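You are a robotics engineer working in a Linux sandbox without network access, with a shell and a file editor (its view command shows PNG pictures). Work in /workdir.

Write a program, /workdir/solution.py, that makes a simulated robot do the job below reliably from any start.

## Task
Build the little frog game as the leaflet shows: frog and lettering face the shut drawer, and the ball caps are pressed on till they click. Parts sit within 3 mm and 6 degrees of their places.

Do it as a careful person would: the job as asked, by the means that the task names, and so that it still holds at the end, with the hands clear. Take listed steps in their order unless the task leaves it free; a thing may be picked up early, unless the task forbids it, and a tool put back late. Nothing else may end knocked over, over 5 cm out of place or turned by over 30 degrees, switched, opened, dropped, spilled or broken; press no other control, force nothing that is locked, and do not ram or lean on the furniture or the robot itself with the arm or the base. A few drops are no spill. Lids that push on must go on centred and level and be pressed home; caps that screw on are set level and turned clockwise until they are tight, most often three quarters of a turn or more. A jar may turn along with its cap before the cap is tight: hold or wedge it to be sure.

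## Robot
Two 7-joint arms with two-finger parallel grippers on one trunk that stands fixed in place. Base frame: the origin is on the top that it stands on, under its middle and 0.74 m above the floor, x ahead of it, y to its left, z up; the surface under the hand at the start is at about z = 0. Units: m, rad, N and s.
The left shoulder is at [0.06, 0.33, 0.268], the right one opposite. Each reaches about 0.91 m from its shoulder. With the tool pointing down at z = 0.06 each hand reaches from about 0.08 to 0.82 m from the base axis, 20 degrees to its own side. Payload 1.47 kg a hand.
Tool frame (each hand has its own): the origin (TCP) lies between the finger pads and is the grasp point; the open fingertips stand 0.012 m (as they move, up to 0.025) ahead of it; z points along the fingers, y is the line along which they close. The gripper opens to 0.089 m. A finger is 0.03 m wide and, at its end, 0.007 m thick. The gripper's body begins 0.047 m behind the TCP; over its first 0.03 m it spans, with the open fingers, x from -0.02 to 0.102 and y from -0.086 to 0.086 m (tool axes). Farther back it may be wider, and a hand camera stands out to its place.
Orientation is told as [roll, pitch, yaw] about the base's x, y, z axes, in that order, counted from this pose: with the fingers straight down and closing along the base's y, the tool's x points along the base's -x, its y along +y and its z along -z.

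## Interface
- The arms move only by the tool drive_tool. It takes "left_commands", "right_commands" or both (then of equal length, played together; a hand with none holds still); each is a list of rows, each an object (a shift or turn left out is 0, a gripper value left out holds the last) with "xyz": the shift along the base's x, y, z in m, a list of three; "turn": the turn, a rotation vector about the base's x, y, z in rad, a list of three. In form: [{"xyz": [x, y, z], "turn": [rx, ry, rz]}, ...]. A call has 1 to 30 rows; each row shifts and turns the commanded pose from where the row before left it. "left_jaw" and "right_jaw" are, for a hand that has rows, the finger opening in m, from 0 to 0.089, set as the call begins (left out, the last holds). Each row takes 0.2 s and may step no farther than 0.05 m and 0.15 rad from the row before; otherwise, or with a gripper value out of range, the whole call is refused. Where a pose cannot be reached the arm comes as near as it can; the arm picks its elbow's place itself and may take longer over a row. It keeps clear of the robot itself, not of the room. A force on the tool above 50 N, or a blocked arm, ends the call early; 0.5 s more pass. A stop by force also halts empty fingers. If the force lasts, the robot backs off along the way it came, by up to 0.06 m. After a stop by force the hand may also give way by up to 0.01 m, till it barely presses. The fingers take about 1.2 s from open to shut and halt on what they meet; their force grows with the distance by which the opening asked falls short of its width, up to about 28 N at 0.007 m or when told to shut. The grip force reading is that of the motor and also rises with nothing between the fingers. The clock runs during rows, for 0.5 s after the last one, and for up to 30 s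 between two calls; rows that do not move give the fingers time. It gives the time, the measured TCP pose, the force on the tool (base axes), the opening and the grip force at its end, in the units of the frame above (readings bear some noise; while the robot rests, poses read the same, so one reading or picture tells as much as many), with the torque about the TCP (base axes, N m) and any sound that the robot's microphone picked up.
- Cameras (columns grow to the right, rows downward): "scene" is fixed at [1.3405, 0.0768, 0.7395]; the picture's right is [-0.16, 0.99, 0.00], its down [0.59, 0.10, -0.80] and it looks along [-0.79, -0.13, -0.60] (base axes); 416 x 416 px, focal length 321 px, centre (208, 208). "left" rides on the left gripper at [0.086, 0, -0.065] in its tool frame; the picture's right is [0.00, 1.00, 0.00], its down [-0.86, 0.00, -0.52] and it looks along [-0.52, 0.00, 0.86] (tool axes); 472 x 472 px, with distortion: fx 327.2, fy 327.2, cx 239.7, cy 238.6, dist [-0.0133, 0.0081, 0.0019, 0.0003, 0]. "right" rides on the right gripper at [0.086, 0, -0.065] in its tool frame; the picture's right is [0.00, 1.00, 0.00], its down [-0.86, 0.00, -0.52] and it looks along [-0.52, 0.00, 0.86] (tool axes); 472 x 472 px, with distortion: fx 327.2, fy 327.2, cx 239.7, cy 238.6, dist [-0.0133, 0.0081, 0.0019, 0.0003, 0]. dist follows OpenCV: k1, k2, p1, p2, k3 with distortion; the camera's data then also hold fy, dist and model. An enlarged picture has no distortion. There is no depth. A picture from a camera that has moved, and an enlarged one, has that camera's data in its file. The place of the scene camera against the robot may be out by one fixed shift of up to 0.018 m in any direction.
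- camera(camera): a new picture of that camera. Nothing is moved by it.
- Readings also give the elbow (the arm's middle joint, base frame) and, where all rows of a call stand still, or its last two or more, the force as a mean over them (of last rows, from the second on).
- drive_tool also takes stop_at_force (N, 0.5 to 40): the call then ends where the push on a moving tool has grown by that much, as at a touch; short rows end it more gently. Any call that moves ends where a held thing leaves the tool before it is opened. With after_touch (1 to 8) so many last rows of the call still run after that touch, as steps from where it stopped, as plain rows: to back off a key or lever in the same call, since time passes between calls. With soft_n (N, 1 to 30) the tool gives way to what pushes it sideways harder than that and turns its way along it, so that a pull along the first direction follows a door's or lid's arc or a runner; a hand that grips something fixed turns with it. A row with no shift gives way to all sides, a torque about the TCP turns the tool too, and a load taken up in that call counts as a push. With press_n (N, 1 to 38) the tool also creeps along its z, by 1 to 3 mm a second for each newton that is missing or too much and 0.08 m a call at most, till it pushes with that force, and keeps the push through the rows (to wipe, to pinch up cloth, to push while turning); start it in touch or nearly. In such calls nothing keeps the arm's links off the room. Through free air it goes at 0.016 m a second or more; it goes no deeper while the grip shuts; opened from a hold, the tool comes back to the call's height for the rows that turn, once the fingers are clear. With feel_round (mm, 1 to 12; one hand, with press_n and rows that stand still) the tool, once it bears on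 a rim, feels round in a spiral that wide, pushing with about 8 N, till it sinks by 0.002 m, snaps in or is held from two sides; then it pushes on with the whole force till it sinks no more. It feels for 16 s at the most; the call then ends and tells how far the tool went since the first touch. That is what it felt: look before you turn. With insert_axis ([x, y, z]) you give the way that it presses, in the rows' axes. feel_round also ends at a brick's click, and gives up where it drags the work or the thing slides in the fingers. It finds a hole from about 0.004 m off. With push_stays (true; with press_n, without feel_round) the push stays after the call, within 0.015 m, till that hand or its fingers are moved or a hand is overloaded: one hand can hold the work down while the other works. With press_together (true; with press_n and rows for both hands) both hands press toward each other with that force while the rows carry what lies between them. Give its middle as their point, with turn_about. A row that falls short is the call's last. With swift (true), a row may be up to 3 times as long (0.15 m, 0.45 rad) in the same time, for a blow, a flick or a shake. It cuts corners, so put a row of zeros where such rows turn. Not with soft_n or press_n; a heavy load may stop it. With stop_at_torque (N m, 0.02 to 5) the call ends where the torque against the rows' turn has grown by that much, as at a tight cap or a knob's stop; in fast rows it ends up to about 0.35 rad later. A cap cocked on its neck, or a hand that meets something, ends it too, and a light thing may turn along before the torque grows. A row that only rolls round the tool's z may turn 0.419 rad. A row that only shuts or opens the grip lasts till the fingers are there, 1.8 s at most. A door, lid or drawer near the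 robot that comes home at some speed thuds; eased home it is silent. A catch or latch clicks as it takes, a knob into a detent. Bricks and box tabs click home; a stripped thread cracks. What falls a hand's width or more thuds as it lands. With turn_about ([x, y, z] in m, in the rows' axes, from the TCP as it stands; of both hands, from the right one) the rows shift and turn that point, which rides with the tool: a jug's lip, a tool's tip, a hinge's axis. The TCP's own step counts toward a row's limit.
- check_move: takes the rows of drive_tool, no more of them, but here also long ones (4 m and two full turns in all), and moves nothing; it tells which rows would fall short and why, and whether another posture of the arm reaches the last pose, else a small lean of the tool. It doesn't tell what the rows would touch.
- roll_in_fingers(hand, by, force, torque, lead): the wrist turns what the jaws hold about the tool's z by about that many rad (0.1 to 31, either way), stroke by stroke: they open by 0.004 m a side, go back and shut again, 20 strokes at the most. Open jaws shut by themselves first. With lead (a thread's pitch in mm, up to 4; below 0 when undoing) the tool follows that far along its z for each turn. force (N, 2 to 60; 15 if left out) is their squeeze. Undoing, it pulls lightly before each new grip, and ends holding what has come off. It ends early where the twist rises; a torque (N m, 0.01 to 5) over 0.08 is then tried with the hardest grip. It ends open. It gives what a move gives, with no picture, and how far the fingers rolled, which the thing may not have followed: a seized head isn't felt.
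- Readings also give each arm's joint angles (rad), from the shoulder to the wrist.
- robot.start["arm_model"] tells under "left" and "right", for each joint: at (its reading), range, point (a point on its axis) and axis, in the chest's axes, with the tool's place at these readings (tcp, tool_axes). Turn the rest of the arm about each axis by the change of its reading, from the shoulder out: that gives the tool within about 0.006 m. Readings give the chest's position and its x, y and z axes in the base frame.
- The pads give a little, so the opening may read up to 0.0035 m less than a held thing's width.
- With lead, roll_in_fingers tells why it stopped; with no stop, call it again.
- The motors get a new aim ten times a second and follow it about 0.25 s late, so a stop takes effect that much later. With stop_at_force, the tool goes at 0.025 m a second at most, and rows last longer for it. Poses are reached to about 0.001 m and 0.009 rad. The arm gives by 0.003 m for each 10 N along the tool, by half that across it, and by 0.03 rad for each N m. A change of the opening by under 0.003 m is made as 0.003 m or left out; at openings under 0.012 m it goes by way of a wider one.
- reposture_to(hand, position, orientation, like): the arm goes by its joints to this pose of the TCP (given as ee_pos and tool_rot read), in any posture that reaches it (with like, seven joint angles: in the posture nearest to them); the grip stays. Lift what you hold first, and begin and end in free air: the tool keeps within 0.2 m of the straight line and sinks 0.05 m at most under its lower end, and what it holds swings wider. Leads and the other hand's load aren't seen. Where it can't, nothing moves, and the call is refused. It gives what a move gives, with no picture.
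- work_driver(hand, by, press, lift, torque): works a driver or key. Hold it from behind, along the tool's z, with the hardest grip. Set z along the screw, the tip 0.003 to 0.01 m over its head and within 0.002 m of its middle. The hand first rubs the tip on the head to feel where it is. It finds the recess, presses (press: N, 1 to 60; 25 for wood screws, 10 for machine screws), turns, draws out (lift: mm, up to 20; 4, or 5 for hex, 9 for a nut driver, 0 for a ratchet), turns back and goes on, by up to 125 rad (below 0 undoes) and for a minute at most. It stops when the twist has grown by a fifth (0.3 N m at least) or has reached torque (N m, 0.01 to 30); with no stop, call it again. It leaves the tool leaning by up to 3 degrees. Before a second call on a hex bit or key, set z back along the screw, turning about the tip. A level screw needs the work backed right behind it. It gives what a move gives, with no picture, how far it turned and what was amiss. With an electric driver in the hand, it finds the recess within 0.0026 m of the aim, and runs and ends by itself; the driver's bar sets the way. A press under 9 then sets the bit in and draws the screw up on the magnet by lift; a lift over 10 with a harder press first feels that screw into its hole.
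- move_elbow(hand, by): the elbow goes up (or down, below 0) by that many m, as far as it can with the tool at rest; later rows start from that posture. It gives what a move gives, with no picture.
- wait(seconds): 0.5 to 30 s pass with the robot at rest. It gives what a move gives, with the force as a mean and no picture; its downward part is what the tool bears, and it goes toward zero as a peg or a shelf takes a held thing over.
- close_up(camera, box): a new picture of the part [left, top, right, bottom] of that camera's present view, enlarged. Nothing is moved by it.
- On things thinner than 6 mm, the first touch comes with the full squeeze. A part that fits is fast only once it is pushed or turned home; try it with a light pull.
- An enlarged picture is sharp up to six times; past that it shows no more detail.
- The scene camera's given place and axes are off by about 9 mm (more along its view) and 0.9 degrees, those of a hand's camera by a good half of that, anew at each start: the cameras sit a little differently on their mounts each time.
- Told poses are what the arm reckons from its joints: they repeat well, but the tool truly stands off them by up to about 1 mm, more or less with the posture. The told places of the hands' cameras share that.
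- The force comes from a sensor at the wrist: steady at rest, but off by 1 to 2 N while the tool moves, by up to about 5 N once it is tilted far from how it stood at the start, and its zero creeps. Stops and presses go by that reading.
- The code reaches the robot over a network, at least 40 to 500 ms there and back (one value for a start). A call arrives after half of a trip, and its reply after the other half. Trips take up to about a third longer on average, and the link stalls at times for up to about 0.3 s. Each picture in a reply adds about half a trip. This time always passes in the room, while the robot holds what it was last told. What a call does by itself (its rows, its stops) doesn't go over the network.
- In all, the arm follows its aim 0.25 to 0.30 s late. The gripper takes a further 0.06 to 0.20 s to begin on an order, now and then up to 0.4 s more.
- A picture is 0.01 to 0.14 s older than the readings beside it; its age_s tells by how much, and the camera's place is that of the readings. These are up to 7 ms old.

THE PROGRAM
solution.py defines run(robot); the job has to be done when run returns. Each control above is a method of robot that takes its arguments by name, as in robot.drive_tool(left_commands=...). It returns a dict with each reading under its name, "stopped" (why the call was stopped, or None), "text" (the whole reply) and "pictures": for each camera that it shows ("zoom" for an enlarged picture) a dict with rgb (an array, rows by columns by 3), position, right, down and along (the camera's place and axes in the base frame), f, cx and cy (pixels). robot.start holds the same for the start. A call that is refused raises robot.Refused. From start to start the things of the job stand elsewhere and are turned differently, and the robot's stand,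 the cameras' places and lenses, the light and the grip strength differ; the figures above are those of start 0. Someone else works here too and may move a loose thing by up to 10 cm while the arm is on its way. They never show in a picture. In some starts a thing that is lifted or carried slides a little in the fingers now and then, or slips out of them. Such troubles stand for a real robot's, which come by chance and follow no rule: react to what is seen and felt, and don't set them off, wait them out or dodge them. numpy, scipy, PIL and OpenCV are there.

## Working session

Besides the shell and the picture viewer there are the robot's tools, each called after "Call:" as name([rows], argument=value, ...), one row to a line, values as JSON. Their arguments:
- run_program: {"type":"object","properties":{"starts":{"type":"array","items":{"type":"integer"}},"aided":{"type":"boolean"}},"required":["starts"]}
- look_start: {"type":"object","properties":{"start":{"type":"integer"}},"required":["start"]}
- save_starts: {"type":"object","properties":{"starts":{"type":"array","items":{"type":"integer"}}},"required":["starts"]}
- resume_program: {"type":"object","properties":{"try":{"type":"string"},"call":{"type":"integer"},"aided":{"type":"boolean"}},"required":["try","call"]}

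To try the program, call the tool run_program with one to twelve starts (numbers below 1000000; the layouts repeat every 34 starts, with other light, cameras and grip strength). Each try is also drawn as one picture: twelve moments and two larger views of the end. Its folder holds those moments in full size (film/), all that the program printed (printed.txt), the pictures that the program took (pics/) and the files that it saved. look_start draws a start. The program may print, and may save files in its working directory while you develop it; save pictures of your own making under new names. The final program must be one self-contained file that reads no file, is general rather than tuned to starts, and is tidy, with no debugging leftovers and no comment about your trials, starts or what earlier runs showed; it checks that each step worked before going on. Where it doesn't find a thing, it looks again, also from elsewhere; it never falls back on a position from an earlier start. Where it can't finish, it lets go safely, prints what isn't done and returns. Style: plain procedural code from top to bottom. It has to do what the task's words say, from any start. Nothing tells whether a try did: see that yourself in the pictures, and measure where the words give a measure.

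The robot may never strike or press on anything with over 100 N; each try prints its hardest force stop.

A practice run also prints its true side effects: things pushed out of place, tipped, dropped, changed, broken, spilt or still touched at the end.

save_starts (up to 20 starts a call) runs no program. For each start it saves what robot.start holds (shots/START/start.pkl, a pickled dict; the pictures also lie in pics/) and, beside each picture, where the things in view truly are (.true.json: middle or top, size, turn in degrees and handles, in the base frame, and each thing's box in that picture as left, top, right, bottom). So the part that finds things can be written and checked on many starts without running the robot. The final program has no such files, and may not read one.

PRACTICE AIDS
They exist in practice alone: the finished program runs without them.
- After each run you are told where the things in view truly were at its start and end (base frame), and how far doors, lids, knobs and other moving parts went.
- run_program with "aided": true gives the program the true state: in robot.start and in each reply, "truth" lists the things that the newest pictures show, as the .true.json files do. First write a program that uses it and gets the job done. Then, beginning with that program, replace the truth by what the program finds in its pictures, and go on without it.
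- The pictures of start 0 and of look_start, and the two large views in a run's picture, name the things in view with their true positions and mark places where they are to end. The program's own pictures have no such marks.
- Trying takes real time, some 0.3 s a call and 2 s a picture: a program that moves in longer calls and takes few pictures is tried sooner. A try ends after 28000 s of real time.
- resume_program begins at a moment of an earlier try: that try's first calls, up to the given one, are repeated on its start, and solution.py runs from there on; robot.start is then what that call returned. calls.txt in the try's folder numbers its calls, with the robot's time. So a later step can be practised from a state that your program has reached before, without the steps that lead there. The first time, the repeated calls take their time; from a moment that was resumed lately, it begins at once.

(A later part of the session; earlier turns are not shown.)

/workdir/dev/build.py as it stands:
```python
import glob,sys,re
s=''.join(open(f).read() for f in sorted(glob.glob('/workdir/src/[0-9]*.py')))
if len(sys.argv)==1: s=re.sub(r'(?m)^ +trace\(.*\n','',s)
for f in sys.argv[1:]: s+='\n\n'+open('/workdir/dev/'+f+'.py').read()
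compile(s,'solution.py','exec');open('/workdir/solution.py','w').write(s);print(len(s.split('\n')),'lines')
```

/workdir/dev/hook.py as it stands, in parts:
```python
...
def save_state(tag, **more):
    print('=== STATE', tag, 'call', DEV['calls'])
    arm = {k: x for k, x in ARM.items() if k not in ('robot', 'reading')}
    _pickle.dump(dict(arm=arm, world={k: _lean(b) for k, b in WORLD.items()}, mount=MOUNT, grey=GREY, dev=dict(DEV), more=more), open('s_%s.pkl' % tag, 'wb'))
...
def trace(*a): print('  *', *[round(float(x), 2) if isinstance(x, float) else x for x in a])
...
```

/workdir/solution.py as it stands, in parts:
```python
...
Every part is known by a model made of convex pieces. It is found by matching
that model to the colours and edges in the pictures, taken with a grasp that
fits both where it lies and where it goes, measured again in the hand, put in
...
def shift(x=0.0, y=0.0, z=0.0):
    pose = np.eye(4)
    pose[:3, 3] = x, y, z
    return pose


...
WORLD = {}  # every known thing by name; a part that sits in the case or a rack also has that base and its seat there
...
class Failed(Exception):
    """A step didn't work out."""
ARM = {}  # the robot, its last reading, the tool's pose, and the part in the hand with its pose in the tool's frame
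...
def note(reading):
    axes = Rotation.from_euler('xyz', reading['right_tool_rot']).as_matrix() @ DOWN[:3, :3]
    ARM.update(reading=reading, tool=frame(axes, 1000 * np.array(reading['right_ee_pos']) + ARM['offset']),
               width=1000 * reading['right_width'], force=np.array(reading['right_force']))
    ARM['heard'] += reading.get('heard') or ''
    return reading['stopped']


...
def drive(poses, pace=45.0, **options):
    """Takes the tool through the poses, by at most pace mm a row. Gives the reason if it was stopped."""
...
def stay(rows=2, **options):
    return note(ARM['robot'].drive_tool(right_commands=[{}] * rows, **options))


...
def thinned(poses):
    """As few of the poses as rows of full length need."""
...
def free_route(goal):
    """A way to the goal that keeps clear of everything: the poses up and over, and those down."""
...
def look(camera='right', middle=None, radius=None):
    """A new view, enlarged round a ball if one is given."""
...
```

Call:
run_program(starts=[100,101])

```text
start 100: the program ran to its end; ended at 1029 s after 361 calls; force stops 0; side effects: none; picture: runs/037_start100/film.png
truly, at the start (base frame, m): game case middle [0.465, -0.05, 0.089], turned -48.0 degrees; back board middle [0.138, 0.074, 0.07], turned 135.0 degrees; side board middle [0.173, 0.11, 0.053], turned 135.0 degrees; side board middle [0.209, 0.145, 0.053], turned 135.0 degrees; frog middle [0.357, -0.185, 0.033], turned 135.0 degrees; mill post middle [0.368, 0.163, 0.03], turned 135.0 degrees; bridge middle [0.283, 0.247, 0.033], turned -135.0 degrees; mill post middle [0.332, 0.198, 0.03], turned 135.0 degrees; bridge middle [0.23, 0.301, 0.033], turned -135.0 degrees; mill wheel middle [0.581, -0.211, 0.015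], turned -19.0 degrees; score drawer middle [0.796, -0.308, 0.019], turned -46.0 degrees; ball cap middle [0.4, -0.294, 0.013], turned 120.0 degrees; ball cap middle [0.495, -0.314, 0.013], turned -27.0 degrees; leaflet middle [0.412, -0.527, 0.133], turned 138.0 degrees
truly, at the end (base frame, m): game case middle [0.509, -0.04, 0.089], turned -61.0 degrees; back board middle [0.597, 0.008, 0.124], turned -61.0 degrees; side board middle [0.457, 0.055, 0.107], turned 29.0 degrees; side board middle [0.562, -0.135, 0.107], turned 28.0 degrees; frog middle [0.509, -0.04, 0.091], turned -61.0 degrees; mill post middle [0.441, -0.048, 0.072], turned 119.0 degrees; bridge middle [0.479, 0.021, 0.075], turned -61.0 degrees; mill post middle [0.466, -0.093, 0.072], turned 119.0 degrees; bridge middle [0.544, -0.098, 0.075], turned -61.0 degrees; mill wheel middle [0.454, -0.071, 0.088], turned 119.0 degrees; score drawer middle [0.485, -0.054, 0.027], turned -61.0 degrees; ball cap middle [0.544, 0.105, 0.186], turned 149.0 degrees; ball cap middle [0.65, -0.088, 0.186], turned -151.0 degrees
The game is built.

start 101: the program ran to its end; ended at 903 s after 345 calls; force stops 0; side effects: none; picture: runs/037_start101/film.png
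truly, at the start (base frame, m): game case middle [0.419, -0.063, 0.089], turned -131.0 degrees; back board middle [0.138, 0.074, 0.07], turned 135.0 degrees; side board middle [0.173, 0.11, 0.053], turned 135.0 degrees; side board middle [0.209, 0.145, 0.053], turned 135.0 degrees; frog middle [0.487, -0.249, 0.033], turned 158.0 degrees; mill post middle [0.368, 0.163, 0.03], turned 135.0 degrees; bridge middle [0.283, 0.247, 0.033], turned -135.0 degrees; mill post middle [0.332, 0.198, 0.03], turned 135.0 degrees; bridge middle [0.23, 0.301, 0.033], turned -135.0 degrees; mill wheel middle [0.342, -0.248, 0.015], turned -66.0 degrees; score drawer middle [0.725, -0.224, 0.019], turned 137.0 degrees; ball cap middle [0.657, -0.425, 0.013], turned -51.0 degrees; ball cap middle [0.625, -0.368, 0.013], turned 65.0 degrees; leaflet middle [0.453, -0.531, 0.133], turned 133.0 degrees
truly, at the end (base frame, m): game case middle [0.423, -0.107, 0.089], turned 146.0 degrees; back board middle [0.368, -0.188, 0.124], turned 146.0 degrees; side board middle [0.513, -0.168, 0.107], turned -125.0 degrees; side board middle [0.333, -0.045, 0.107], turned -124.0 degrees; frog middle [0.424, -0.106, 0.091], turned 145.0 degrees; mill post middle [0.481, -0.068, 0.072], turned -34.0 degrees; bridge middle [0.478, -0.147, 0.075], turned -35.0 degrees; mill post middle [0.438, -0.039, 0.072], turned -35.0 degrees; bridge middle [0.365, -0.069, 0.075], turned -34.0 degrees; mill wheel middle [0.459, -0.053, 0.088], turned 146.0 degrees; score drawer middle [0.44, -0.084, 0.027], turned 146.0 degrees; ball cap middle [0.276, -0.127, 0.186], turned 179.0 degrees; ball cap middle [0.457, -0.251, 0.186], turned -79.0 degrees
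The game is built.
```

```bash
cd /workdir && cp solution.py backup/solution_v1.py && cat > dev/drop.py <<'E'
# practice only: lets parts fall on their way, to try the recovery
DROP = dict(parts=[], skip=False, done=set(), rng=None)
exec(open('/workdir/dev/drop_plan.py').read())
class _Skip(Exception): pass
_travel, _fit_part2, _begin, _free_hand = travel, fit_part, begin, free_hand
def begin(robot):
    _begin(robot); seed = int(abs(robot.start['right_ee_pos'][0]) * 1e6 + robot.start['pictures']['scene']['rgb'].sum()) % 100000
    DROP['rng'] = np.random.default_rng(seed); plan_drops(DROP, DROP['rng']); trace('DROPS', DROP['parts'])
def tell(name):
    seen = []
    for cam in ('scene', 'right'):
        look(cam); seen += [str((np.array(t['centre']) * 1000).round()) + ' yaw %s tilt %s' % (t['yaw'], t.get('tilt')) for t in DEV['truth'] or [] if _KIND[t['name']] == WORLD[name]['kind']]
    trace('TRUTH', name, sorted(set(seen)))
def travel(goal, jaw=None):
    name = ARM['held']
    if name in DROP['parts'] and name not in DROP['done'] and DROP.get('step') == name:
        DROP['done'].add(name); over, down = free_route(goal); poses = thinned(over + down); k = DROP['rng'].integers(1, len(poses) + 1)
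        drive(poses[:k]); w = min(89, ARM['width'] + 12) / 1000; trace('DROP', name, k, len(poses), ARM['tool'][:3, 3])
        drive(poses[k:k + 2] or [shift(z=1) @ ARM['tool']], right_jaw=w); stay(5); tell(name)
        raise Failed('DROPPED')
    _travel(goal, jaw)
def free_hand():
    name = ARM['held']
    try: _free_hand()
    finally:
        if DROP['skip'] and name in DROP['done']: tell(name); save_state('fallen_' + name.replace(' ', '')); raise _Skip()
def fit_part(name):
    DROP['step'] = name
    try: _fit_part2(name)
    except _Skip: pass
    except Failed:
        if ARM['held']: raise
        WORLD[name]['lost'] = True; DROP['skip_end'] = True
_inspect_game = inspect_game
def inspect_game(): return [] if DROP['skip'] or DROP.get('skip_end') else _inspect_game()
E
cat > dev/drop_plan.py <<'E'
def plan_drops(D, rng):
    D.update(skip=True, parts=['back', 'side 1', 'side 2'] if rng.random() < 0.6 else ['cap 1', 'cap 2'])
E
python dev/build.py hook full drop
```

```text
2116 lines
```

Call:
run_program(starts=[200,201,202,203,204,205,206,207,208,209,210,211], aided=true)

```text
start 200: the program ran to its end; ended at 730 s after 315 calls; force stops 0; side effects: rana back was dropped, not set down; rana side1 was dropped, not set down; rana side0 was dropped, not set down; picture: runs/038_start200/film.png
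truly, at the start (base frame, m): game case middle [0.445, -0.088, 0.089], turned -150.0 degrees; back board middle [0.103, 0.039, 0.07], turned 135.0 degrees; side board middle [0.138, 0.074, 0.053], turned 135.0 degrees; side board middle [0.173, 0.11, 0.053], turned 135.0 degrees; frog middle [0.423, -0.347, 0.033], turned 135.0 degrees; mill post middle [0.332, 0.127, 0.03], turned 135.0 degrees; bridge middle [0.247, 0.212, 0.033], turned -135.0 degrees; mill post middle [0.297, 0.163, 0.03], turned 135.0 degrees; bridge middle [0.194, 0.265, 0.033], turned -135.0 degrees; mill wheel middle [0.519, -0.406, 0.015], turned 35.0 degrees; score drawer middle [0.669, -0.294, 0.019], turned 131.0 degrees; ball cap middle [0.652, -0.535, 0.013], turned -145.0 degrees; ball cap middle [0.572, -0.527, 0.013], turned -156.0 degrees; leaflet middle [0.391, -0.574, 0.133], turned 131.0 degrees
truly, at the end (base frame, m): game case middle [0.427, -0.107, 0.089], turned 155.0 degrees; back board middle [0.334, -0.284, 0.003], turned -170.0 degrees; side board middle [0.403, -0.003, 0.072], turned 51.0 degrees; side board middle [0.295, -0.005, 0.033], turned -110.0 degrees; frog middle [0.427, -0.107, 0.091], turned 156.0 degrees; mill post middle [0.478, -0.06, 0.072], turned 155.0 degrees; bridge middle [0.488, -0.137, 0.075], turned -25.0 degrees; mill post middle [0.43, -0.038, 0.072], turned 155.0 degrees; bridge middle [0.365, -0.081, 0.075], turned 156.0 degrees; mill wheel middle [0.455, -0.049, 0.088], turned 155.0 degrees; score drawer middle [0.438, -0.081, 0.027], turned 155.0 degrees; ball cap middle [0.285, -0.152, 0.186], turned 166.0 degrees; ball cap middle [0.485, -0.244, 0.186], turned -69.0 degrees

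start 201: the program ran to its end; ended at 643 s after 266 calls; force stops 0; side effects: none; picture: runs/038_start201/film.png
truly, at the start (base frame, m): game case middle [0.417, -0.086, 0.089], turned 149.0 degrees; back board middle [0.138, 0.074, 0.07], turned 135.0 degrees; side board middle [0.173, 0.11, 0.053], turned 135.0 degrees; side board middle [0.209, 0.145, 0.053], turned 135.0 degrees; frog middle [0.484, -0.398, 0.033], turned -22.0 degrees; mill post middle [0.368, 0.163, 0.03], turned 135.0 degrees; bridge middle [0.283, 0.247, 0.033], turned -135.0 degrees; mill post middle [0.332, 0.198, 0.03], turned 135.0 degrees; bridge middle [0.23, 0.301, 0.033], turned -135.0 degrees; mill wheel middle [0.676, -0.481, 0.015], turned -121.0 degrees; score drawer middle [0.745, -0.288, 0.019], turned -138.0 degrees; ball cap middle [0.63, -0.387, 0.013], turned -177.0 degrees; ball cap middle [0.587, -0.183, 0.013], turned -76.0 degrees; leaflet middle [0.378, -0.549, 0.133], turned 135.0 degrees
truly, at the end (base frame, m): game case middle [0.417, -0.086, 0.089], turned 149.0 degrees; back board middle [0.366, -0.171, 0.124], turned 149.0 degrees; side board middle [0.511, -0.142, 0.107], turned -121.0 degrees; side board middle [0.324, -0.029, 0.107], turned -121.0 degrees; frog middle [0.418, -0.085, 0.091], turned 149.0 degrees; mill post middle [0.472, -0.044, 0.072], turned 150.0 degrees; bridge middle [0.475, -0.122, 0.075], turned 149.0 degrees; mill post middle [0.428, -0.017, 0.072], turned 149.0 degrees; bridge middle [0.357, -0.052, 0.075], turned -31.0 degrees; mill wheel middle [0.451, -0.03, 0.088], turned -31.0 degrees; score drawer middle [0.431, -0.061, 0.027], turned 149.0 degrees; ball cap middle [0.5, -0.25, 0.013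], turned -154.0 degrees; ball cap middle [0.348, -0.129, 0.071], turned -134.0 degrees

start 202: the program ran to its end; ended at 776 s after 331 calls; force stops 0; side effects: none; picture: runs/038_start202/film.png
truly, at the start (base frame, m): game case middle [0.465, -0.05, 0.089], turned -48.0 degrees; back board middle [0.138, 0.074, 0.07], turned 135.0 degrees; side board middle [0.173, 0.11, 0.053], turned 135.0 degrees; side board middle [0.209, 0.145, 0.053], turned 135.0 degrees; frog middle [0.357, -0.185, 0.033], turned 135.0 degrees; mill post middle [0.368, 0.163, 0.03], turned 135.0 degrees; bridge middle [0.283, 0.247, 0.033], turned -135.0 degrees; mill post middle [0.332, 0.198, 0.03], turned 135.0 degrees; bridge middle [0.23, 0.301, 0.033], turned -135.0 degrees; mill wheel middle [0.581, -0.211, 0.015], turned -19.0 degrees; score drawer middle [0.796, -0.308, 0.019], turned -46.0 degrees; ball cap middle [0.4, -0.294, 0.013], turned 120.0 degrees; ball cap middle [0.495, -0.314, 0.013], turned -27.0 degrees; leaflet middle [0.412, -0.527, 0.133], turned 138.0 degrees
truly, at the end (base frame, m): game case middle [0.513, -0.039, 0.089], turned -61.0 degrees; back board middle [0.6, 0.01, 0.124], turned -61.0 degrees; side board middle [0.459, 0.057, 0.107], turned 29.0 degrees; side board middle [0.567, -0.134, 0.107], turned 29.0 degrees; frog middle [0.512, -0.039, 0.091], turned -61.0 degrees; mill post middle [0.444, -0.047, 0.072], turned 119.0 degrees; bridge middle [0.482, 0.022, 0.075], turned 119.0 degrees; mill post middle [0.47, -0.092, 0.072], turned 119.0 degrees; bridge middle [0.548, -0.097, 0.075], turned -61.0 degrees; mill wheel middle [0.457, -0.07, 0.088], turned -62.0 degrees; score drawer middle [0.488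, -0.053, 0.027], turned -61.0 degrees; ball cap middle [0.48, -0.262, 0.018], turned 179.0 degrees; ball cap middle [0.597, -0.489, 0.013], turned -19.0 degrees; leaflet middle [0.412, -0.527, 0.133], turned 138.0 degrees

start 203: the program ran to its end; ended at 981 s after 378 calls; force stops 0; side effects: none; picture: runs/038_start203/film.png
truly, at the start (base frame, m): game case middle [0.419, -0.063, 0.089], turned -131.0 degrees; back board middle [0.138, 0.074, 0.07], turned 135.0 degrees; side board middle [0.173, 0.11, 0.053], turned 135.0 degrees; side board middle [0.209, 0.145, 0.053], turned 135.0 degrees; frog middle [0.487, -0.249, 0.033], turned 158.0 degrees; mill post middle [0.368, 0.163, 0.03], turned 135.0 degrees; bridge middle [0.283, 0.247, 0.033], turned -135.0 degrees; mill post middle [0.332, 0.198, 0.03], turned 135.0 degrees; bridge middle [0.23, 0.301, 0.033], turned -135.0 degrees; mill wheel middle [0.342, -0.248, 0.015], turned -66.0 degrees; score drawer middle [0.725, -0.224, 0.019], turned 137.0 degrees; ball cap middle [0.657, -0.425, 0.013], turned -51.0 degrees; ball cap middle [0.625, -0.368, 0.013], turned 65.0 degrees; leaflet middle [0.453, -0.531, 0.133], turned 133.0 degrees
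truly, at the end (base frame, m): game case middle [0.422, -0.109, 0.089], turned 148.0 degrees; back board middle [0.37, -0.193, 0.124], turned 148.0 degrees; side board middle [0.516, -0.166, 0.107], turned -122.0 degrees; side board middle [0.329, -0.051, 0.107], turned -121.0 degrees; frog middle [0.423, -0.108, 0.091], turned 149.0 degrees; mill post middle [0.478, -0.068, 0.072], turned 148.0 degrees; bridge middle [0.48, -0.146, 0.075], turned -32.0 degrees; mill post middle [0.434, -0.041, 0.072], turned -31.0 degrees; bridge middle [0.363, -0.075, 0.075], turned 148.0 degrees; mill wheel middle [0.456, -0.054, 0.088], turned -32.0 degrees; score drawer middle [0.437, -0.085, 0.027], turned 148.0 degrees; ball cap middle [0.386, -0.159, 0.03], turned -125.0 degrees; ball cap middle [0.622, -0.285, 0.013], turned 170.0 degrees

start 204: the program ran to its end; ended at 809 s after 330 calls; force stops 0; side effects: none; picture: runs/038_start204/film.png
truly, at the start (base frame, m): game case middle [0.416, -0.094, 0.089], turned 38.0 degrees; back board middle [0.138, 0.074, 0.07], turned 135.0 degrees; side board middle [0.173, 0.11, 0.053], turned 135.0 degrees; side board middle [0.209, 0.145, 0.053], turned 135.0 degrees; frog middle [0.601, -0.443, 0.033], turned 111.0 degrees; mill post middle [0.368, 0.163, 0.03], turned 135.0 degrees; bridge middle [0.283, 0.247, 0.033], turned -135.0 degrees; mill post middle [0.332, 0.198, 0.03], turned 135.0 degrees; bridge middle [0.23, 0.301, 0.033], turned -135.0 degrees; mill wheel middle [0.632, -0.012, 0.015], turned -143.0 degrees; score drawer middle [0.693, -0.201, 0.019], turned -140.0 degrees; ball cap middle [0.454, -0.32, 0.013], turned 39.0 degrees; ball cap middle [0.808, -0.357, 0.013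], turned -92.0 degrees; leaflet middle [0.452, -0.537, 0.133], turned 141.0 degrees
truly, at the end (base frame, m): game case middle [0.416, -0.095, 0.089], turned 38.0 degrees; back board middle [0.282, 0.021, 0.022], turned 38.0 degrees; side board middle [0.339, -0.175, 0.138], turned 129.0 degrees; side board middle [0.368, 0.319, 0.006], turned -153.0 degrees; frog middle [0.417, -0.095, 0.091], turned 38.0 degrees; mill post middle [0.435, -0.16, 0.072], turned 38.0 degrees; bridge middle [0.362, -0.136, 0.075], turned 38.0 degrees; mill post middle [0.477, -0.129, 0.072], turned -142.0 degrees; bridge middle [0.469, -0.051, 0.075], turned -142.0 degrees; mill wheel middle [0.456, -0.144, 0.088], turned -142.0 degrees; score drawer middle [0.435, -0.116, 0.027], turned 38.0 degrees; ball cap middle [0.268, -0.084, 0.186], turned 99.0 degrees; ball cap middle [0.441, 0.052, 0.186], turned 140.0 degrees

start 205: the program ran to its end; ended at 872 s after 358 calls; force stops 0; side effects: rana side1 was dropped, not set down; rana back was dropped, not set down; rana side0 was dropped, not set down; picture: runs/038_start205/film.png
truly, at the start (base frame, m): game case middle [0.444, -0.063, 0.089], turned 51.0 degrees; back board middle [0.138, 0.074, 0.07], turned 135.0 degrees; side board middle [0.173, 0.11, 0.053], turned 135.0 degrees; side board middle [0.209, 0.145, 0.053], turned 135.0 degrees; frog middle [0.23, -0.122, 0.033], turned 142.0 degrees; mill post middle [0.368, 0.163, 0.03], turned 135.0 degrees; bridge middle [0.283, 0.247, 0.033], turned -135.0 degrees; mill post middle [0.332, 0.198, 0.03], turned 135.0 degrees; bridge middle [0.23, 0.301, 0.033], turned -135.0 degrees; mill wheel middle [0.416, -0.309, 0.015],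 turned 78.0 degrees; score drawer middle [0.768, -0.271, 0.019], turned 37.0 degrees; ball cap middle [0.618, -0.364, 0.013], turned 1.0 degrees; ball cap middle [0.513, -0.225, 0.013], turned 21.0 degrees; leaflet middle [0.37, -0.519, 0.133], turned 140.0 degrees
truly, at the end (base frame, m): game case middle [0.444, -0.063, 0.089], turned 51.0 degrees; back board middle [0.204, -0.017, 0.027], turned 161.0 degrees; side board middle [0.177, 0.052, 0.034], turned 152.0 degrees; side board middle [0.339, 0.061, 0.051], turned 128.0 degrees; frog middle [0.445, -0.063, 0.091], turned 51.0 degrees; mill post middle [0.478, -0.123, 0.072], turned -128.0 degrees; bridge middle [0.4, -0.114, 0.075], turned -128.0 degrees; mill post middle [0.51, -0.082, 0.072], turned -128.0 degrees; bridge middle [0.486, -0.008, 0.075], turned -129.0 degrees; mill wheel middle [0.494, -0.103, 0.088], turned 51.0 degrees; score drawer middle [0.466, -0.08, 0.027], turned 51.0 degrees; ball cap middle [0.434, 0.086, 0.186], turned 141.0 degrees; ball cap middle [0.297, -0.086, 0.186], turned -161.0 degrees

start 206: the program ran to its end; ended at 787 s after 314 calls; force stops 0; side effects: none; picture: runs/038_start206/film.png
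truly, at the start (base frame, m): game case middle [0.388, -0.096, 0.089], turned 50.0 degrees; back board middle [0.138, 0.074, 0.07], turned 135.0 degrees; side board middle [0.173, 0.11, 0.053], turned 135.0 degrees; side board middle [0.209, 0.145, 0.053], turned 135.0 degrees; frog middle [0.569, -0.401, 0.033], turned 25.0 degrees; mill post middle [0.368, 0.163, 0.03], turned 135.0 degrees; bridge middle [0.283, 0.247, 0.033], turned -135.0 degrees; mill post middle [0.332, 0.198, 0.03], turned 135.0 degrees; bridge middle [0.23, 0.301, 0.033], turned -135.0 degrees; mill wheel middle [0.613, 0.016, 0.015], turned 116.0 degrees; score drawer middle [0.689, -0.212, 0.019], turned 122.0 degrees; ball cap middle [0.733, -0.41, 0.013], turned 25.0 degrees; ball cap middle [0.49, -0.259, 0.013], turned 148.0 degrees; leaflet middle [0.373, -0.52, 0.133], turned 129.0 degrees
truly, at the end (base frame, m): game case middle [0.388, -0.096, 0.089], turned 50.0 degrees; back board middle [0.313, -0.032, 0.124], turned 50.0 degrees; side board middle [0.318, -0.179, 0.107], turned 140.0 degrees; side board middle [0.458, -0.012, 0.107], turned 140.0 degrees; frog middle [0.388, -0.097, 0.091], turned 50.0 degrees; mill post middle [0.421, -0.157, 0.072], turned 50.0 degrees; bridge middle [0.343, -0.146, 0.075], turned -130.0 degrees; mill post middle [0.454, -0.116, 0.072], turned 50.0 degrees; bridge middle [0.43, -0.042, 0.075], turned 50.0 degrees; mill wheel middle [0.437, -0.137, 0.088], turned 50.0 degrees; score drawer middle [0.41, -0.114, 0.027], turned 50.0 degrees; ball cap middle [0.482, -0.087, 0.03], turned -34.0 degrees; ball cap middle [0.641, 0.056, 0.013], turned 71.0 degrees; leaflet middle [0.373, -0.52, 0.133], turned 129.0 degrees

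start 207: the program ran to its end; ended at 2513 s after 905 calls; force stops 0; side effects: none; picture: runs/038_start207/film.png
truly, at the start (base frame, m): game case middle [0.493, 0.005, 0.089], turned 130.0 degrees; back board middle [0.138, 0.074, 0.07], turned 135.0 degrees; side board middle [0.173, 0.11, 0.053], turned 135.0 degrees; side board middle [0.209, 0.145, 0.053], turned 135.0 degrees; frog middle [0.307, -0.091, 0.033], turned -71.0 degrees; mill post middle [0.368, 0.163, 0.03], turned 135.0 degrees; bridge middle [0.283, 0.247, 0.033], turned -135.0 degrees; mill post middle [0.332, 0.198, 0.03], turned 135.0 degrees; bridge middle [0.23, 0.301, 0.033], turned -135.0 degrees; mill wheel middle [0.604, -0.194, 0.015], turned 32.0 degrees; score drawer middle [0.784, -0.293, 0.019], turned 60.0 degrees; ball cap middle [0.397, -0.187, 0.013], turned -111.0 degrees; ball cap middle [0.664, -0.473, 0.013], turned 129.0 degrees; leaflet middle [0.431, -0.464, 0.133], turned 138.0 degrees
truly, at the end (base frame, m): game case middle [0.5, -0.013, 0.089], turned 53.0 degrees; back board middle [0.227, -0.037, 0.023], turned 154.0 degrees; side board middle [0.214, 0.246, 0.021], turned -57.0 degrees; side board middle [0.205, 0.142, 0.053], turned 135.0 degrees; frog middle [0.501, -0.014, 0.091], turned 53.0 degrees; mill post middle [0.536, -0.072, 0.072], turned -127.0 degrees; bridge middle [0.458, -0.066, 0.075], turned 52.0 degrees; mill post middle [0.568, -0.031, 0.072], turned -127.0 degrees; bridge middle [0.54, 0.042, 0.075], turned -127.0 degrees; mill wheel middle [0.551, -0.052, 0.088], turned 53.0 degrees; score drawer middle [0.523, -0.03, 0.027], turned 53.0 degrees; ball cap middle [0.488, 0.135, 0.186], turned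 132.0 degrees; ball cap middle [0.354, -0.04, 0.186], turned -173.0 degrees
gave up side 1

start 208: the program ran to its end; ended at 801 s after 314 calls; force stops 0; side effects: rana side0 was dropped, not set down; rana side1 was dropped, not set down; rana back was dropped, not set down; picture: runs/038_start208/film.png
truly, at the start (base frame, m): game case middle [0.405, -0.056, 0.089], turned 74.0 degrees; back board middle [0.138, 0.074, 0.07], turned 135.0 degrees; side board middle [0.173, 0.11, 0.053], turned 135.0 degrees; side board middle [0.209, 0.145, 0.053], turned 135.0 degrees; frog middle [0.485, -0.328, 0.033], turned 80.0 degrees; mill post middle [0.368, 0.163, 0.03], turned 135.0 degrees; bridge middle [0.283, 0.247, 0.033], turned -135.0 degrees; mill post middle [0.332, 0.198, 0.03], turned 135.0 degrees; bridge middle [0.23, 0.301, 0.033], turned -135.0 degrees; mill wheel middle [0.576, -0.437, 0.015], turned -79.0 degrees; score drawer middle [0.733, -0.313, 0.019], turned 126.0 degrees; ball cap middle [0.694, -0.059, 0.013], turned -32.0 degrees; ball cap middle [0.6, -0.165, 0.013], turned 99.0 degrees; leaflet middle [0.388, -0.504, 0.133], turned 143.0 degrees
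truly, at the end (base frame, m): game case middle [0.405, -0.056, 0.089], turned 74.0 degrees; back board middle [0.31, -0.029, 0.124], turned 74.0 degrees; side board middle [0.375, -0.16, 0.107], turned 164.0 degrees; side board middle [0.265, 0.238, 0.019], turned 161.0 degrees; frog middle [0.406, -0.055, 0.091], turned 74.0 degrees; mill post middle [0.459, -0.098, 0.072], turned 74.0 degrees; bridge middle [0.385, -0.121, 0.075], turned 74.0 degrees; mill post middle [0.474, -0.048, 0.072], turned -106.0 degrees; bridge middle [0.423, 0.01, 0.075], turned 74.0 degrees; mill wheel middle [0.467, -0.074, 0.088], turned -106.0 degrees; score drawer middle [0.433, -0.063, 0.027], turned 74.0 degrees; ball cap middle [0.34, 0.078, 0.186], turned -49.0 degrees

start 209: the program ran to its end; ended at 1033 s after 482 calls; force stops 0; side effects: rana side1 was dropped, not set down; rana back was dropped, not set down; rana side0 was dropped, not set down; picture: runs/038_start209/film.png
truly, at the start (base frame, m): game case middle [0.442, -0.063, 0.089], turned 130.0 degrees; back board middle [0.138, 0.074, 0.07], turned 135.0 degrees; side board middle [0.173, 0.11, 0.053], turned 135.0 degrees; side board middle [0.209, 0.145, 0.053], turned 135.0 degrees; frog middle [0.348, -0.223, 0.033], turned 28.0 degrees; mill post middle [0.368, 0.163, 0.03], turned 135.0 degrees; bridge middle [0.283, 0.247, 0.033], turned -135.0 degrees; mill post middle [0.332, 0.198, 0.03], turned 135.0 degrees; bridge middle [0.23, 0.301, 0.033], turned -135.0 degrees; mill wheel middle [0.654, -0.03, 0.015], turned -122.0 degrees; score drawer middle [0.636, -0.275, 0.019], turned -32.0 degrees; ball cap middle [0.716, -0.439, 0.013], turned -31.0 degrees;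 ball cap middle [0.822, -0.333, 0.013], turned -93.0 degrees
truly, at the end (base frame, m): game case middle [0.406, -0.086, 0.089], turned 141.0 degrees; back board middle [0.319, -0.116, 0.123], turned 137.0 degrees; side board middle [0.386, -0.022, 0.107], turned -36.0 degrees; side board middle [0.234, 0.059, 0.027], turned 155.0 degrees; frog middle [0.406, -0.085, 0.091], turned 140.0 degrees; mill post middle [0.466, -0.053, 0.072], turned 141.0 degrees; bridge middle [0.457, -0.13, 0.075], turned 141.0 degrees; mill post middle [0.426, -0.019, 0.072], turned 141.0 degrees; bridge middle [0.352, -0.043, 0.075], turned -39.0 degrees; mill wheel middle [0.447, -0.037, 0.088], turned 141.0 degrees; score drawer middle [0.423, -0.063, 0.027], turned 141.0 degrees; ball cap middle [0.257, -0.093, 0.186], turned 171.0 degrees; ball cap middle [0.427, -0.233, 0.186], turned -44.0 degrees

start 210: the program ran to its end; ended at 1092 s after 402 calls; force stops 0; side effects: rana side1 was dropped, not set down; rana back was dropped, not set down; rana side0 was dropped, not set down; picture: runs/038_start210/film.png
truly, at the start (base frame, m): game case middle [0.437, -0.011, 0.089], turned 137.0 degrees; back board middle [0.138, 0.074, 0.07], turned 135.0 degrees; side board middle [0.173, 0.11, 0.053], turned 135.0 degrees; side board middle [0.209, 0.145, 0.053], turned 135.0 degrees; frog middle [0.651, -0.033, 0.033], turned 140.0 degrees; mill post middle [0.368, 0.163, 0.03], turned 135.0 degrees; bridge middle [0.283, 0.247, 0.033], turned -135.0 degrees; mill post middle [0.332, 0.198, 0.03], turned 135.0 degrees; bridge middle [0.23, 0.301, 0.033], turned -135.0 degrees; mill wheel middle [0.304, -0.196, 0.015], turned 74.0 degrees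; score drawer middle [0.713, -0.189, 0.019], turned 135.0 degrees; ball cap middle [0.524, -0.364, 0.013], turned 67.0 degrees; ball cap middle [0.483, -0.254, 0.013], turned -164.0 degrees; leaflet middle [0.411, -0.53, 0.133], turned 144.0 degrees
truly, at the end (base frame, m): game case middle [0.392, -0.081, 0.089], turned 131.0 degrees; back board middle [0.147, -0.023, 0.021], turned -149.0 degrees; side board middle [0.304, 0.054, 0.072], turned -10.0 degrees; side board middle [0.25, 0.013, 0.058], turned -178.0 degrees; frog middle [0.393, -0.081, 0.091], turned 130.0 degrees; mill post middle [0.457, -0.059, 0.072], turned 131.0 degrees; bridge middle [0.435, -0.134, 0.075], turned 130.0 degrees; mill post middle [0.424, -0.02, 0.072], turned 131.0 degrees; bridge middle [0.346, -0.032, 0.075], turned 131.0 degrees; mill wheel middle [0.441, -0.04, 0.088], turned -49.0 degrees; score drawer middle [0.413, -0.062, 0.027], turned 131.0 degrees; ball cap middle [0.388, -0.23, 0.186], turned -96.0 degrees; ball cap middle [0.245, -0.063, 0.186], turned -158.0 degrees

start 211: the program ran to its end; ended at 921 s after 352 calls; force stops 0; side effects: none; picture: runs/038_start211/film.png
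truly, at the start (base frame, m): game case middle [0.428, -0.102, 0.089], turned 135.0 degrees; back board middle [0.138, 0.074, 0.07], turned 135.0 degrees; side board middle [0.173, 0.11, 0.053], turned 135.0 degrees; side board middle [0.209, 0.145, 0.053], turned 135.0 degrees; frog middle [0.49, 0.091, 0.033], turned 10.0 degrees; mill post middle [0.368, 0.163, 0.03], turned 135.0 degrees; bridge middle [0.283, 0.247, 0.033], turned -135.0 degrees; mill post middle [0.332, 0.198, 0.03], turned 135.0 degrees; bridge middle [0.23, 0.301, 0.033], turned -135.0 degrees; mill wheel middle [0.441, -0.333, 0.015], turned 32.0 degrees; score drawer middle [0.68, -0.219, 0.019], turned 135.0 degrees; ball cap middle [0.559, -0.413, 0.013], turned 81.0 degrees; ball cap middle [0.808, -0.377, 0.013], turned -138.0 degrees; leaflet middle [0.372, -0.52, 0.133], turned 128.0 degrees
truly, at the end (base frame, m): game case middle [0.428, -0.102, 0.089], turned 135.0 degrees; back board middle [0.358, -0.173, 0.124], turned 135.0 degrees; side board middle [0.506, -0.179, 0.107], turned -135.0 degrees; side board middle [0.351, -0.025, 0.107], turned -135.0 degrees; frog middle [0.428, -0.102, 0.091], turned 135.0 degrees; mill post middle [0.491, -0.075, 0.072], turned 135.0 degrees; bridge middle [0.474, -0.151, 0.075], turned 135.0 degrees; mill post middle [0.454, -0.038, 0.072], turned 135.0 degrees; bridge middle [0.378, -0.055, 0.075], turned -45.0 degrees; mill wheel middle [0.473, -0.056, 0.088], turned 135.0 degrees; score drawer middle [0.448, -0.082, 0.027], turned 135.0 degrees; ball cap middle [0.554, -0.353, 0.013], turned 179.0 degrees; ball cap middle [0.58, -0.279, 0.013], turned 150.0 degrees; leaflet middle [0.372, -0.52, 0.133], turned 128.0 degrees
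```

```bash
cd /workdir; for d in runs/038_*; do echo "## $d"; grep -E "DROP |TRUTH|AGAIN found|GAVE|examined|TROUBLE (?!DROPPED)|fallen_" $d/log.txt | cut -c1-210 | awk '/examined/{n++; if(n>3) next} /DROP /{n=0} {print}' | uniq | grep -v "^  \* TRUTH.*\[\]"; done | cut -c1-190 | head -190
```

```text
## runs/038_start200
  * DROP back 16 17 [ 390.3 -187.7  332.6]
  * TRUTH back ['[ 334. -284.    3.] yaw -170.0 tilt 90']
  * AGAIN examined [ 360. -290.   35.] 0.96 0.98
  * AGAIN found back [ 345.7 -349.2    3.3   11.2 -122.  -122.7] moved [ -39.4 -151.2]
  * TRUTH back ['[ 334. -284.    3.] yaw -170.0 tilt 90']
=== STATE fallen_back call 211
  * DROP side 1 42 59 [425.4 -41.6 281.1]
  * TRUTH side 1 ['[173. 110.  53.] yaw 135.0 tilt 0', '[402.  -1.  75.] yaw 53.0 tilt 125']
  * AGAIN examined [400.  60.  35.] 0.88 0.97
  * AGAIN found side 1 [369.1  18.5 102.9 118.3  54.2  37.1] moved [-56.   59.7]
  * TRUTH side 1 ['[173. 110.  53.] yaw 135.0 tilt 0', '[402.  -1.  75.] yaw 53.0 tilt 125']
=== STATE fallen_side1 call 240
  * DROP side 2 54 67 [300.3 -37.4 278.5]
  * TRUTH side 2 ['[295.  -5.  33.] yaw -110.0 tilt 50', '[403.  -3.  72.] yaw 51.0 tilt 126']
  * AGAIN examined [290.   0.  35.] 0.93 0.97
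  * AGAIN found side 2 [ 261.6    6.8    0.5  -32.6   46.8 -102.1] moved [-33.   28.2]
  * TRUTH side 2 ['[295.  -5.  33.] yaw -110.0 tilt 50', '[403.  -3.  72.] yaw 51.0 tilt 126']
=== STATE fallen_side2 call 269
## runs/038_start201
  * DROP cap 1 19 47 [ 525.7 -335.4   91.2]
  * TRUTH cap 1 ['[ 500. -250.   13.] yaw -154.0 tilt 90', '[ 587. -183.   13.] yaw -76.0 tilt 90']
  * AGAIN examined [ 500.  -250.    12.5] 0.95 0.97
  * AGAIN found cap 1 [ 508.6 -266.7   12.   -46.3  -83.2  -53.8] moved [ 8.9 34.3]
  * TRUTH cap 1 ['[ 500. -250.   13.] yaw -154.0 tilt 90', '[ 587. -183.   13.] yaw -76.0 tilt 90']
=== STATE fallen_cap1 call 238
  * DROP cap 2 16 30 [ 376.7 -109.3  256.9]
  * TRUTH cap 2 ['[ 348. -129.   71.] yaw -134.0 tilt 90', '[ 500. -250.   13.] yaw -154.0 tilt 90']
  * AGAIN examined [ 345. -125.   71.] 0.72 0.61
  * AGAIN found cap 2 [ 335.5 -117.6   71.4  102.5  -21.1   87.3] moved [ -3.5 -10.8]
  * TRUTH cap 2 ['[ 348. -129.   71.] yaw -134.0 tilt 90', '[ 500. -250.   13.] yaw -154.0 tilt 90']
=== STATE fallen_cap2 call 266
## runs/038_start202
  * DROP cap 1 6 29 [ 466.3 -224.5  153.5]
  * TRUTH cap 1 ['[ 480. -262.   18.] yaw 179.0 tilt 0', '[ 495. -314.   13.] yaw -27.0 tilt 90']
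  * AGAIN examined [ 480.  -265.    12.5] 0.91 0.89
  * AGAIN found cap 1 [ 479.1 -262.8   -1.1    0.    -0.     1.6] moved [ -1.4 -31.9]
  * TRUTH cap 1 ['[ 480. -262.   18.] yaw 179.0 tilt 0', '[ 495. -314.   13.] yaw -27.0 tilt 90']
=== STATE fallen_cap1 call 301
  * DROP cap 2 13 22 [ 593.1 -172.3  211.4]
  * TRUTH cap 2 ['[ 480. -262.   18.] yaw 179.0 tilt 0', '[ 597. -489.   13.] yaw -19.0 tilt 90']
  * AGAIN examined [ 600.  -485.    12.5] 0.95 0.96
  * AGAIN found cap 2 [ 602.6 -472.6   11.2   52.2  -80.2   59. ] moved [  14.1 -325.6]
  * TRUTH cap 2 ['[ 480. -262.   18.] yaw 179.0 tilt 0', '[ 597. -489.   13.] yaw -19.0 tilt 90']
=== STATE fallen_cap2 call 330
## runs/038_start203
  * DROP cap 1 2 24 [ 616.5 -349.1   92.4]
  * TRUTH cap 1 ['[ 622. -285.   13.] yaw 170.0 tilt 90', '[ 657. -425.   13.] yaw -51.0 tilt 90']
  * AGAIN examined [ 625.  -280.    12.5] 0.94 0.94
  * AGAIN found cap 1 [ 625.5 -266.5   11.8   64.2  -72.    59.4] moved [35.9 98.8]
  * TRUTH cap 1 ['[ 622. -285.   13.] yaw 170.0 tilt 90', '[ 657. -425.   13.] yaw -51.0 tilt 90']
=== STATE fallen_cap1 call 319
  * DROP cap 2 14 28 [ 452.2 -148.9  212.5]
  * TRUTH cap 2 ['[ 386. -159.   30.] yaw -125.0 tilt 175', '[ 622. -285.   13.] yaw 170.0 tilt 90']
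  * AGAIN examined [ 400.  -165.    70.5] 0.32 0.24
  * TRUTH cap 2 ['[ 386. -159.   30.] yaw -125.0 tilt 175', '[ 622. -285.   13.] yaw 170.0 tilt 90']
=== STATE fallen_cap2 call 378
## runs/038_start204
  * DROP back 11 23 [222.7  54.9 333.5]
  * TRUTH back ['[279.  22.  24.] yaw 39.0 tilt 71']
  * AGAIN examined [310.  20.  35.] 0.83 0.96
  * AGAIN found back [ 317.7  -27.1   -0.6   29.2  -82.  -119.7] moved [ 71.8 -73.6]
  * TRUTH back ['[279.  22.  24.] yaw 39.0 tilt 71']
=== STATE fallen_back call 204
  * DROP side 1 13 14 [ 318.3 -146.3  262.5]
  * TRUTH side 1 ['[ 339. -175.  138.] yaw 129.0 tilt 23', '[208. 145.  53.] yaw 135.0 tilt 0']
  * AGAIN examined [200. -90.  35.] 0.35 0.32
  * AGAIN examined [ 250. -140.   35.] 0.85 0.98
  * AGAIN found side 1 [ 328.  -159.8   93.6   24.4  -13.8  126.4] moved [-1.9  1.9]
  * TRUTH side 1 ['[ 339. -175.  138.] yaw 129.0 tilt 23', '[208. 145.  53.] yaw 135.0 tilt 0']
=== STATE fallen_side1 call 246
  * DROP side 2 7 17 [254.1 142.2 329.3]
  * TRUTH side 2 ['[ 339. -175.  138.] yaw 129.0 tilt 23', '[368. 319.   6.] yaw -153.0 tilt 93']
  * AGAIN examined [360. 280.  35.] 0.94 0.98
  * AGAIN found side 2 [ 390.4  275.2    9.7   17.3 -114.1 -102. ] moved [ 49.7 177.5]
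  * TRUTH side 2 ['[ 339. -175.  138.] yaw 129.0 tilt 23', '[368. 319.   6.] yaw -153.0 tilt 93']
=== STATE fallen_side2 call 275
## runs/038_start205
  * DROP back 7 20 [182.5  71.6 331.8]
  * TRUTH back ['[213. -10.  30.] yaw 158.0 tilt 100']
  * AGAIN examined [200.   20.   57.3] 0.86 0.95
  * AGAIN found back [239.6  49.3  43.  101.5 -10.4 -27.5] moved [ 27.9 -17.3]
  * TRUTH back ['[213. -10.  30.] yaw 158.0 tilt 100']
=== STATE fallen_back call 224
  * AGAIN examined [140.  130.   56.9] 0.87 0.94
  * AGAIN found side 1 [172.8 112.2   4.5  -3.4  -8.5 134.7] moved [1.3 2.4]
  * DROP side 1 5 17 [152.6 120.6 291.4]
  * TRUTH side 1 ['[177.  52.  34.] yaw 152.0 tilt 84', '[212. 148.  53.] yaw 135.0 tilt 7']
  * AGAIN examined [170.  100.   56.9] 0.9 0.96
  * AGAIN found side 1 [ 199.1   95.6   29.8  -28.  -105.   117. ] moved [ 6.8 -5.8]
  * TRUTH side 1 ['[177.  52.  34.] yaw 152.0 tilt 84', '[212. 148.  53.] yaw 135.0 tilt 7']
=== STATE fallen_side1 call 266
  * AGAIN examined [190.  170.   57.8] 0.87 0.96
  * AGAIN found side 2 [207.5 144.2   4.6   3.6   8.5 134.8] moved [-2.  -1.6]
  * DROP side 2 9 14 [363.7 120.7 280.4]
  * TRUTH side 2 ['[177.  52.  34.] yaw 152.0 tilt 84', '[339.  61.  51.] yaw 128.0 tilt 90']
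  * AGAIN examined [330.  70.  35.] 0.91 0.97
  * AGAIN found side 2 [376.1  91.6  50.4 -61.5 -93.2 106. ] moved [-69.1  22.6]
  * TRUTH side 2 ['[177.  52.  34.] yaw 152.0 tilt 84', '[339.  61.  51.] yaw 128.0 tilt 90']
=== STATE fallen_side2 call 308
## runs/038_start206
  * AGAIN examined [440.   40.   12.5] 0.93 0.91
  * AGAIN found cap 1 [ 447.    39.3   34.7    0.2 -179.     0.9] moved [-99.5 -18.4]
  * DROP cap 1 5 18 [463.6  31.2 220.7]
  * TRUTH cap 1 ['[ 733. -410.   13.] yaw 25.0 tilt 90', '[641.  56.  13.] yaw 71.0 tilt 90']
  * AGAIN examined [640.   55.   12.5] 0.97 0.98
  * AGAIN found cap 1 [625.1  60.4  11.5 117.4 -21.8 118. ] moved [143.4  71.9]
  * TRUTH cap 1 ['[ 733. -410.   13.] yaw 25.0 tilt 90', '[641.  56.  13.] yaw 71.0 tilt 90']
=== STATE fallen_cap1 call 279
  * DROP cap 2 18 30 [538.3 -83.5 182.7]
  * TRUTH cap 2 ['[482. -87.  30.] yaw -34.0 tilt 180', '[641.  56.  13.] yaw 71.0 tilt 90']
  * AGAIN examined [495.  -90.   70.3] 0.52 0.53
  * AGAIN found cap 2 [482.  -91.   33.5  -8.  -13.8 -46.6] moved [-20.3 -25.1]
  * TRUTH cap 2 ['[482. -87.  30.] yaw -34.0 tilt 180', '[641.  56.  13.] yaw 71.0 tilt 90']
=== STATE fallen_cap2 call 314
## runs/038_start207
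  * AGAIN examined [ 660.  -165.    14.4] 0.95 0.96
  * AGAIN found wheel [ 663.4 -164.5   14.1    0.4    0.1   32. ] moved [59.1 27.9]
  * DROP back 7 19 [191.3  84.5 332.2]
  * TRUTH back ['[227. -37.  23.] yaw 154.0 tilt 93']
  * AGAIN examined [230.   0.  57.] 0.88 0.98
  * AGAIN found back [256.9  21.9  28.5  94.8 -13.5 -28.1] moved [ 30.3 -66.2]
  * TRUTH back ['[227. -37.  23.] yaw 154.0 tilt 93']
=== STATE fallen_back call 279
  * AGAIN found board rack [172.  110.8  -0.   -0.    0.  135.4] moved [-1.2 -0.1]
  * AGAIN found board rack [172.2 110.4  -0.   -0.    0.  135.3] moved [ 0.2 -0.4]
  * AGAIN found board rack [172.5 110.4  -0.   -0.    0.  135.8] moved [0.2 0. ]
  * AGAIN found board rack [172.3 110.6  -0.   -0.    0.  135.4] moved [-0.1  0.2]
  * AGAIN found board rack [172.3 110.5  -0.   -0.    0.  135.6] moved [-0.  -0.1]
  * AGAIN found board rack [172.1 110.5  -0.   -0.    0.  135.5] moved [-0.3  0.1]
  * AGAIN found board rack [172.1 110.5  -0.   -0.    0.  135.4] moved [ 0.1 -0. ]
  * AGAIN found board rack [172.9 110.8   0.1  -0.    0.  135.1] moved [0.8 0.3]
  * AGAIN found board rack [172.1 110.6  -0.   -0.    0.  135.3] moved [-0.7 -0.2]
  * AGAIN found board rack [172.1 110.7  -0.   -0.    0.  135.4] moved [-0.   0.1]
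  * AGAIN found board rack [172.8 110.4  -0.   -0.    0.  135.8] moved [ 0.7 -0.3]
  * AGAIN found board rack [172.3 110.7  -0.   -0.    0.  135.4] moved [-0.6  0.4]
  * AGAIN found board rack [172.6 110.2  -0.   -0.    0.  135.8] moved [ 0.3 -0.5]
  * AGAIN found board rack [172.3 110.5   0.   -0.    0.  135.4] moved [-0.3  0.3]
  * AGAIN found board rack [172.1 110.5  -0.   -0.    0.  135.3] moved [-0.2  0. ]
  * AGAIN found board rack [172.6 110.6  -0.   -0.    0.  135.5] moved [0.4 0.1]
  * AGAIN found board rack [172.5 110.4  -0.   -0.    0.  135.6] moved [-0.  -0.2]
  * AGAIN found board rack [172.3 110.7   0.   -0.    0.  135.3] moved [-0.2  0.3]
  * AGAIN found board rack [172.4 110.7  -0.   -0.    0.  135.5] moved [0.1 0. ]
  * AGAIN found board rack [172.4 110.6  -0.   -0.    0.  135.4] moved [-0.1 -0.1]
  * AGAIN found board rack [172.3 110.6  -0.   -0.    0.  135.5] moved [-0.1 -0. ]
  * AGAIN found board rack [172.8 110.2  -0.   -0.    0.  135.8] moved [ 0.5 -0.3]
  * AGAIN found board rack [172.4 110.5   0.   -0.    0.  135.4] moved [-0.4  0.3]
  * AGAIN found board rack [172.2 110.7   0.   -0.    0.  135.3] moved [-0.2  0.2]
  * AGAIN found board rack [172.2 110.5  -0.   -0.    0.  135.4] moved [-0.  -0.2]
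  * AGAIN found board rack [172.  110.6  -0.   -0.    0.  135.4] moved [-0.2  0.1]
  * AGAIN found board rack [172.3 110.4  -0.   -0.    0.  135.7] moved [ 0.3 -0.2]
  * AGAIN found board rack [172.8 110.5  -0.   -0.    0.  135.8] moved [0.5 0.1]
  * AGAIN found board rack [172.3 110.8   0.   -0.    0.  135.5] moved [-0.5  0.3]
  * AGAIN found board rack [172.5 110.5   0.   -0.    0.  135.7] moved [ 0.2 -0.3]
  * AGAIN found board rack [172.5 110.5  -0.   -0.    0.  135.7] moved [0. 0.]
  * AGAIN found board rack [172.3 110.5   0.   -0.    0.  135.6] moved [-0.2  0. ]
  * AGAIN found board rack [172.4 110.7   0.   -0.    0.  135.4] moved [0.1 0.1]
  * AGAIN found board rack [172.2 110.5  -0.   -0.    0.  135.4] moved [-0.3 -0.1]
  * AGAIN found board rack [172.2 110.6   0.   -0.    0.  135.3] moved [0.1 0.1]
  * AGAIN found board rack [172.2 110.6  -0.   -0.    0.  135.5] moved [-0.  0.]
  * AGAIN found board rack [171.9 110.7  -0.   -0.    0.  135.5] moved [-0.3  0. ]
  * AGAIN found board rack [172.2 110.4  -0.   -0.    0.  135.5] moved [ 0.3 -0.3]
  * AGAIN found board rack [172.2 110.4  -0.   -0.    0.  135.4] moved [-0.1 -0. ]
  * AGAIN found board rack [172.2 110.7   0.   -0.    0.  135.4] moved [0.  0.4]
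  * AGAIN found board rack [172.5 110.5  -0.   -0.    0.  135.9] moved [ 0.3 -0.3]
  * AGAIN found board rack [172.8 110.   -0.   -0.    0.  136.1] moved [ 0.3 -0.5]
  * AGAIN found board rack [172.4 110.7   0.   -0.    0.  135.4] moved [-0.4  0.7]
  * AGAIN found board rack [172.7 110.2  -0.   -0.    0.  135.9] moved [ 0.3 -0.5]
  * AGAIN found board rack [172.  110.5  -0.   -0.    0.  135.3] moved [-0.7  0.3]
  * AGAIN found board rack [172.6 110.3  -0.   -0.    0.  135.8] moved [ 0.6 -0.2]
  * AGAIN found board rack [172.3 110.4  -0.   -0.    0.  135.6] moved [-0.3  0. ]
  * AGAIN found board rack [172.  110.6  -0.   -0.    0.  135.3] moved [-0.3  0.2]
  * AGAIN found board rack [172.6 110.3  -0.   -0.    0.  136. ] moved [ 0.6 -0.3]
  * AGAIN found board rack [172.2 110.6   0.   -0.    0.  135.3] moved [-0.4  0.3]
  * AGAIN found board rack [172.8 110.4  -0.   -0.    0.  135.7] moved [ 0.6 -0.2]
  * AGAIN found board rack [172.5 110.3  -0.   -0.    0.  135.9] moved [-0.3 -0.2]
  * AGAIN found board rack [172.3 110.8   0.   -0.    0.  135.4] moved [-0.2  0.5]
  * AGAIN found board rack [172.5 110.4  -0.   -0.    0.  135.8] moved [ 0.2 -0.3]
  * AGAIN found board rack [172.  110.7  -0.   -0.    0.  135.4] moved [-0.5  0.2]
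  * AGAIN found board rack [172.  110.9   0.   -0.    0.  135.4] moved [-0.   0.2]
  * AGAIN found board rack [172.2 110.6  -0.   -0.    0.  135.6] moved [ 0.2 -0.4]
  * AGAIN found board rack [172.4 110.5  -0.   -0.    0.  135.8] moved [ 0.2 -0. ]
  * AGAIN found board rack [172.1 110.9   0.   -0.    0.  135.4] moved [-0.3  0.4]
  * AGAIN found board rack [172.  110.6  -0.   -0.    0.  135.3] moved [-0.1 -0.3]
  * AGAIN found board rack [172.3 110.5  -0.   -0.    0.  135.5] moved [ 0.4 -0.1]
  * AGAIN found board rack [172.3 110.6  -0.   -0.    0.  135.6] moved [-0.1  0.1]
  * AGAIN found board rack [172.4 110.5  -0.   -0.    0.  135.4] moved [ 0.1 -0.1]
  * AGAIN found board rack [172.2 110.6  -0.   -0.    0.  135.6] moved [-0.1  0.1]
  * AGAIN found board rack [172.1 110.7  -0.   -0.    0.  135.4] moved [-0.1  0. ]
  * AGAIN found board rack [172.2 110.7   0.   -0.    0.  135.4] moved [0.1 0. ]grep: warning: ? at start of expression
grep: warning: ? at start of expression
grep: warning: ? at start of expression
grep: warning: ? at start of expression
grep: warning: ? at start of expression
grep: warning: ? at start of expression
grep: warning: ? at start of expression
grep: warning: ? at start of expression
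grep: warning: ? at start of expression
grep: warning: ? at start of expression
grep: warning: ? at start of expression
grep: warning: ? at start of expression
```

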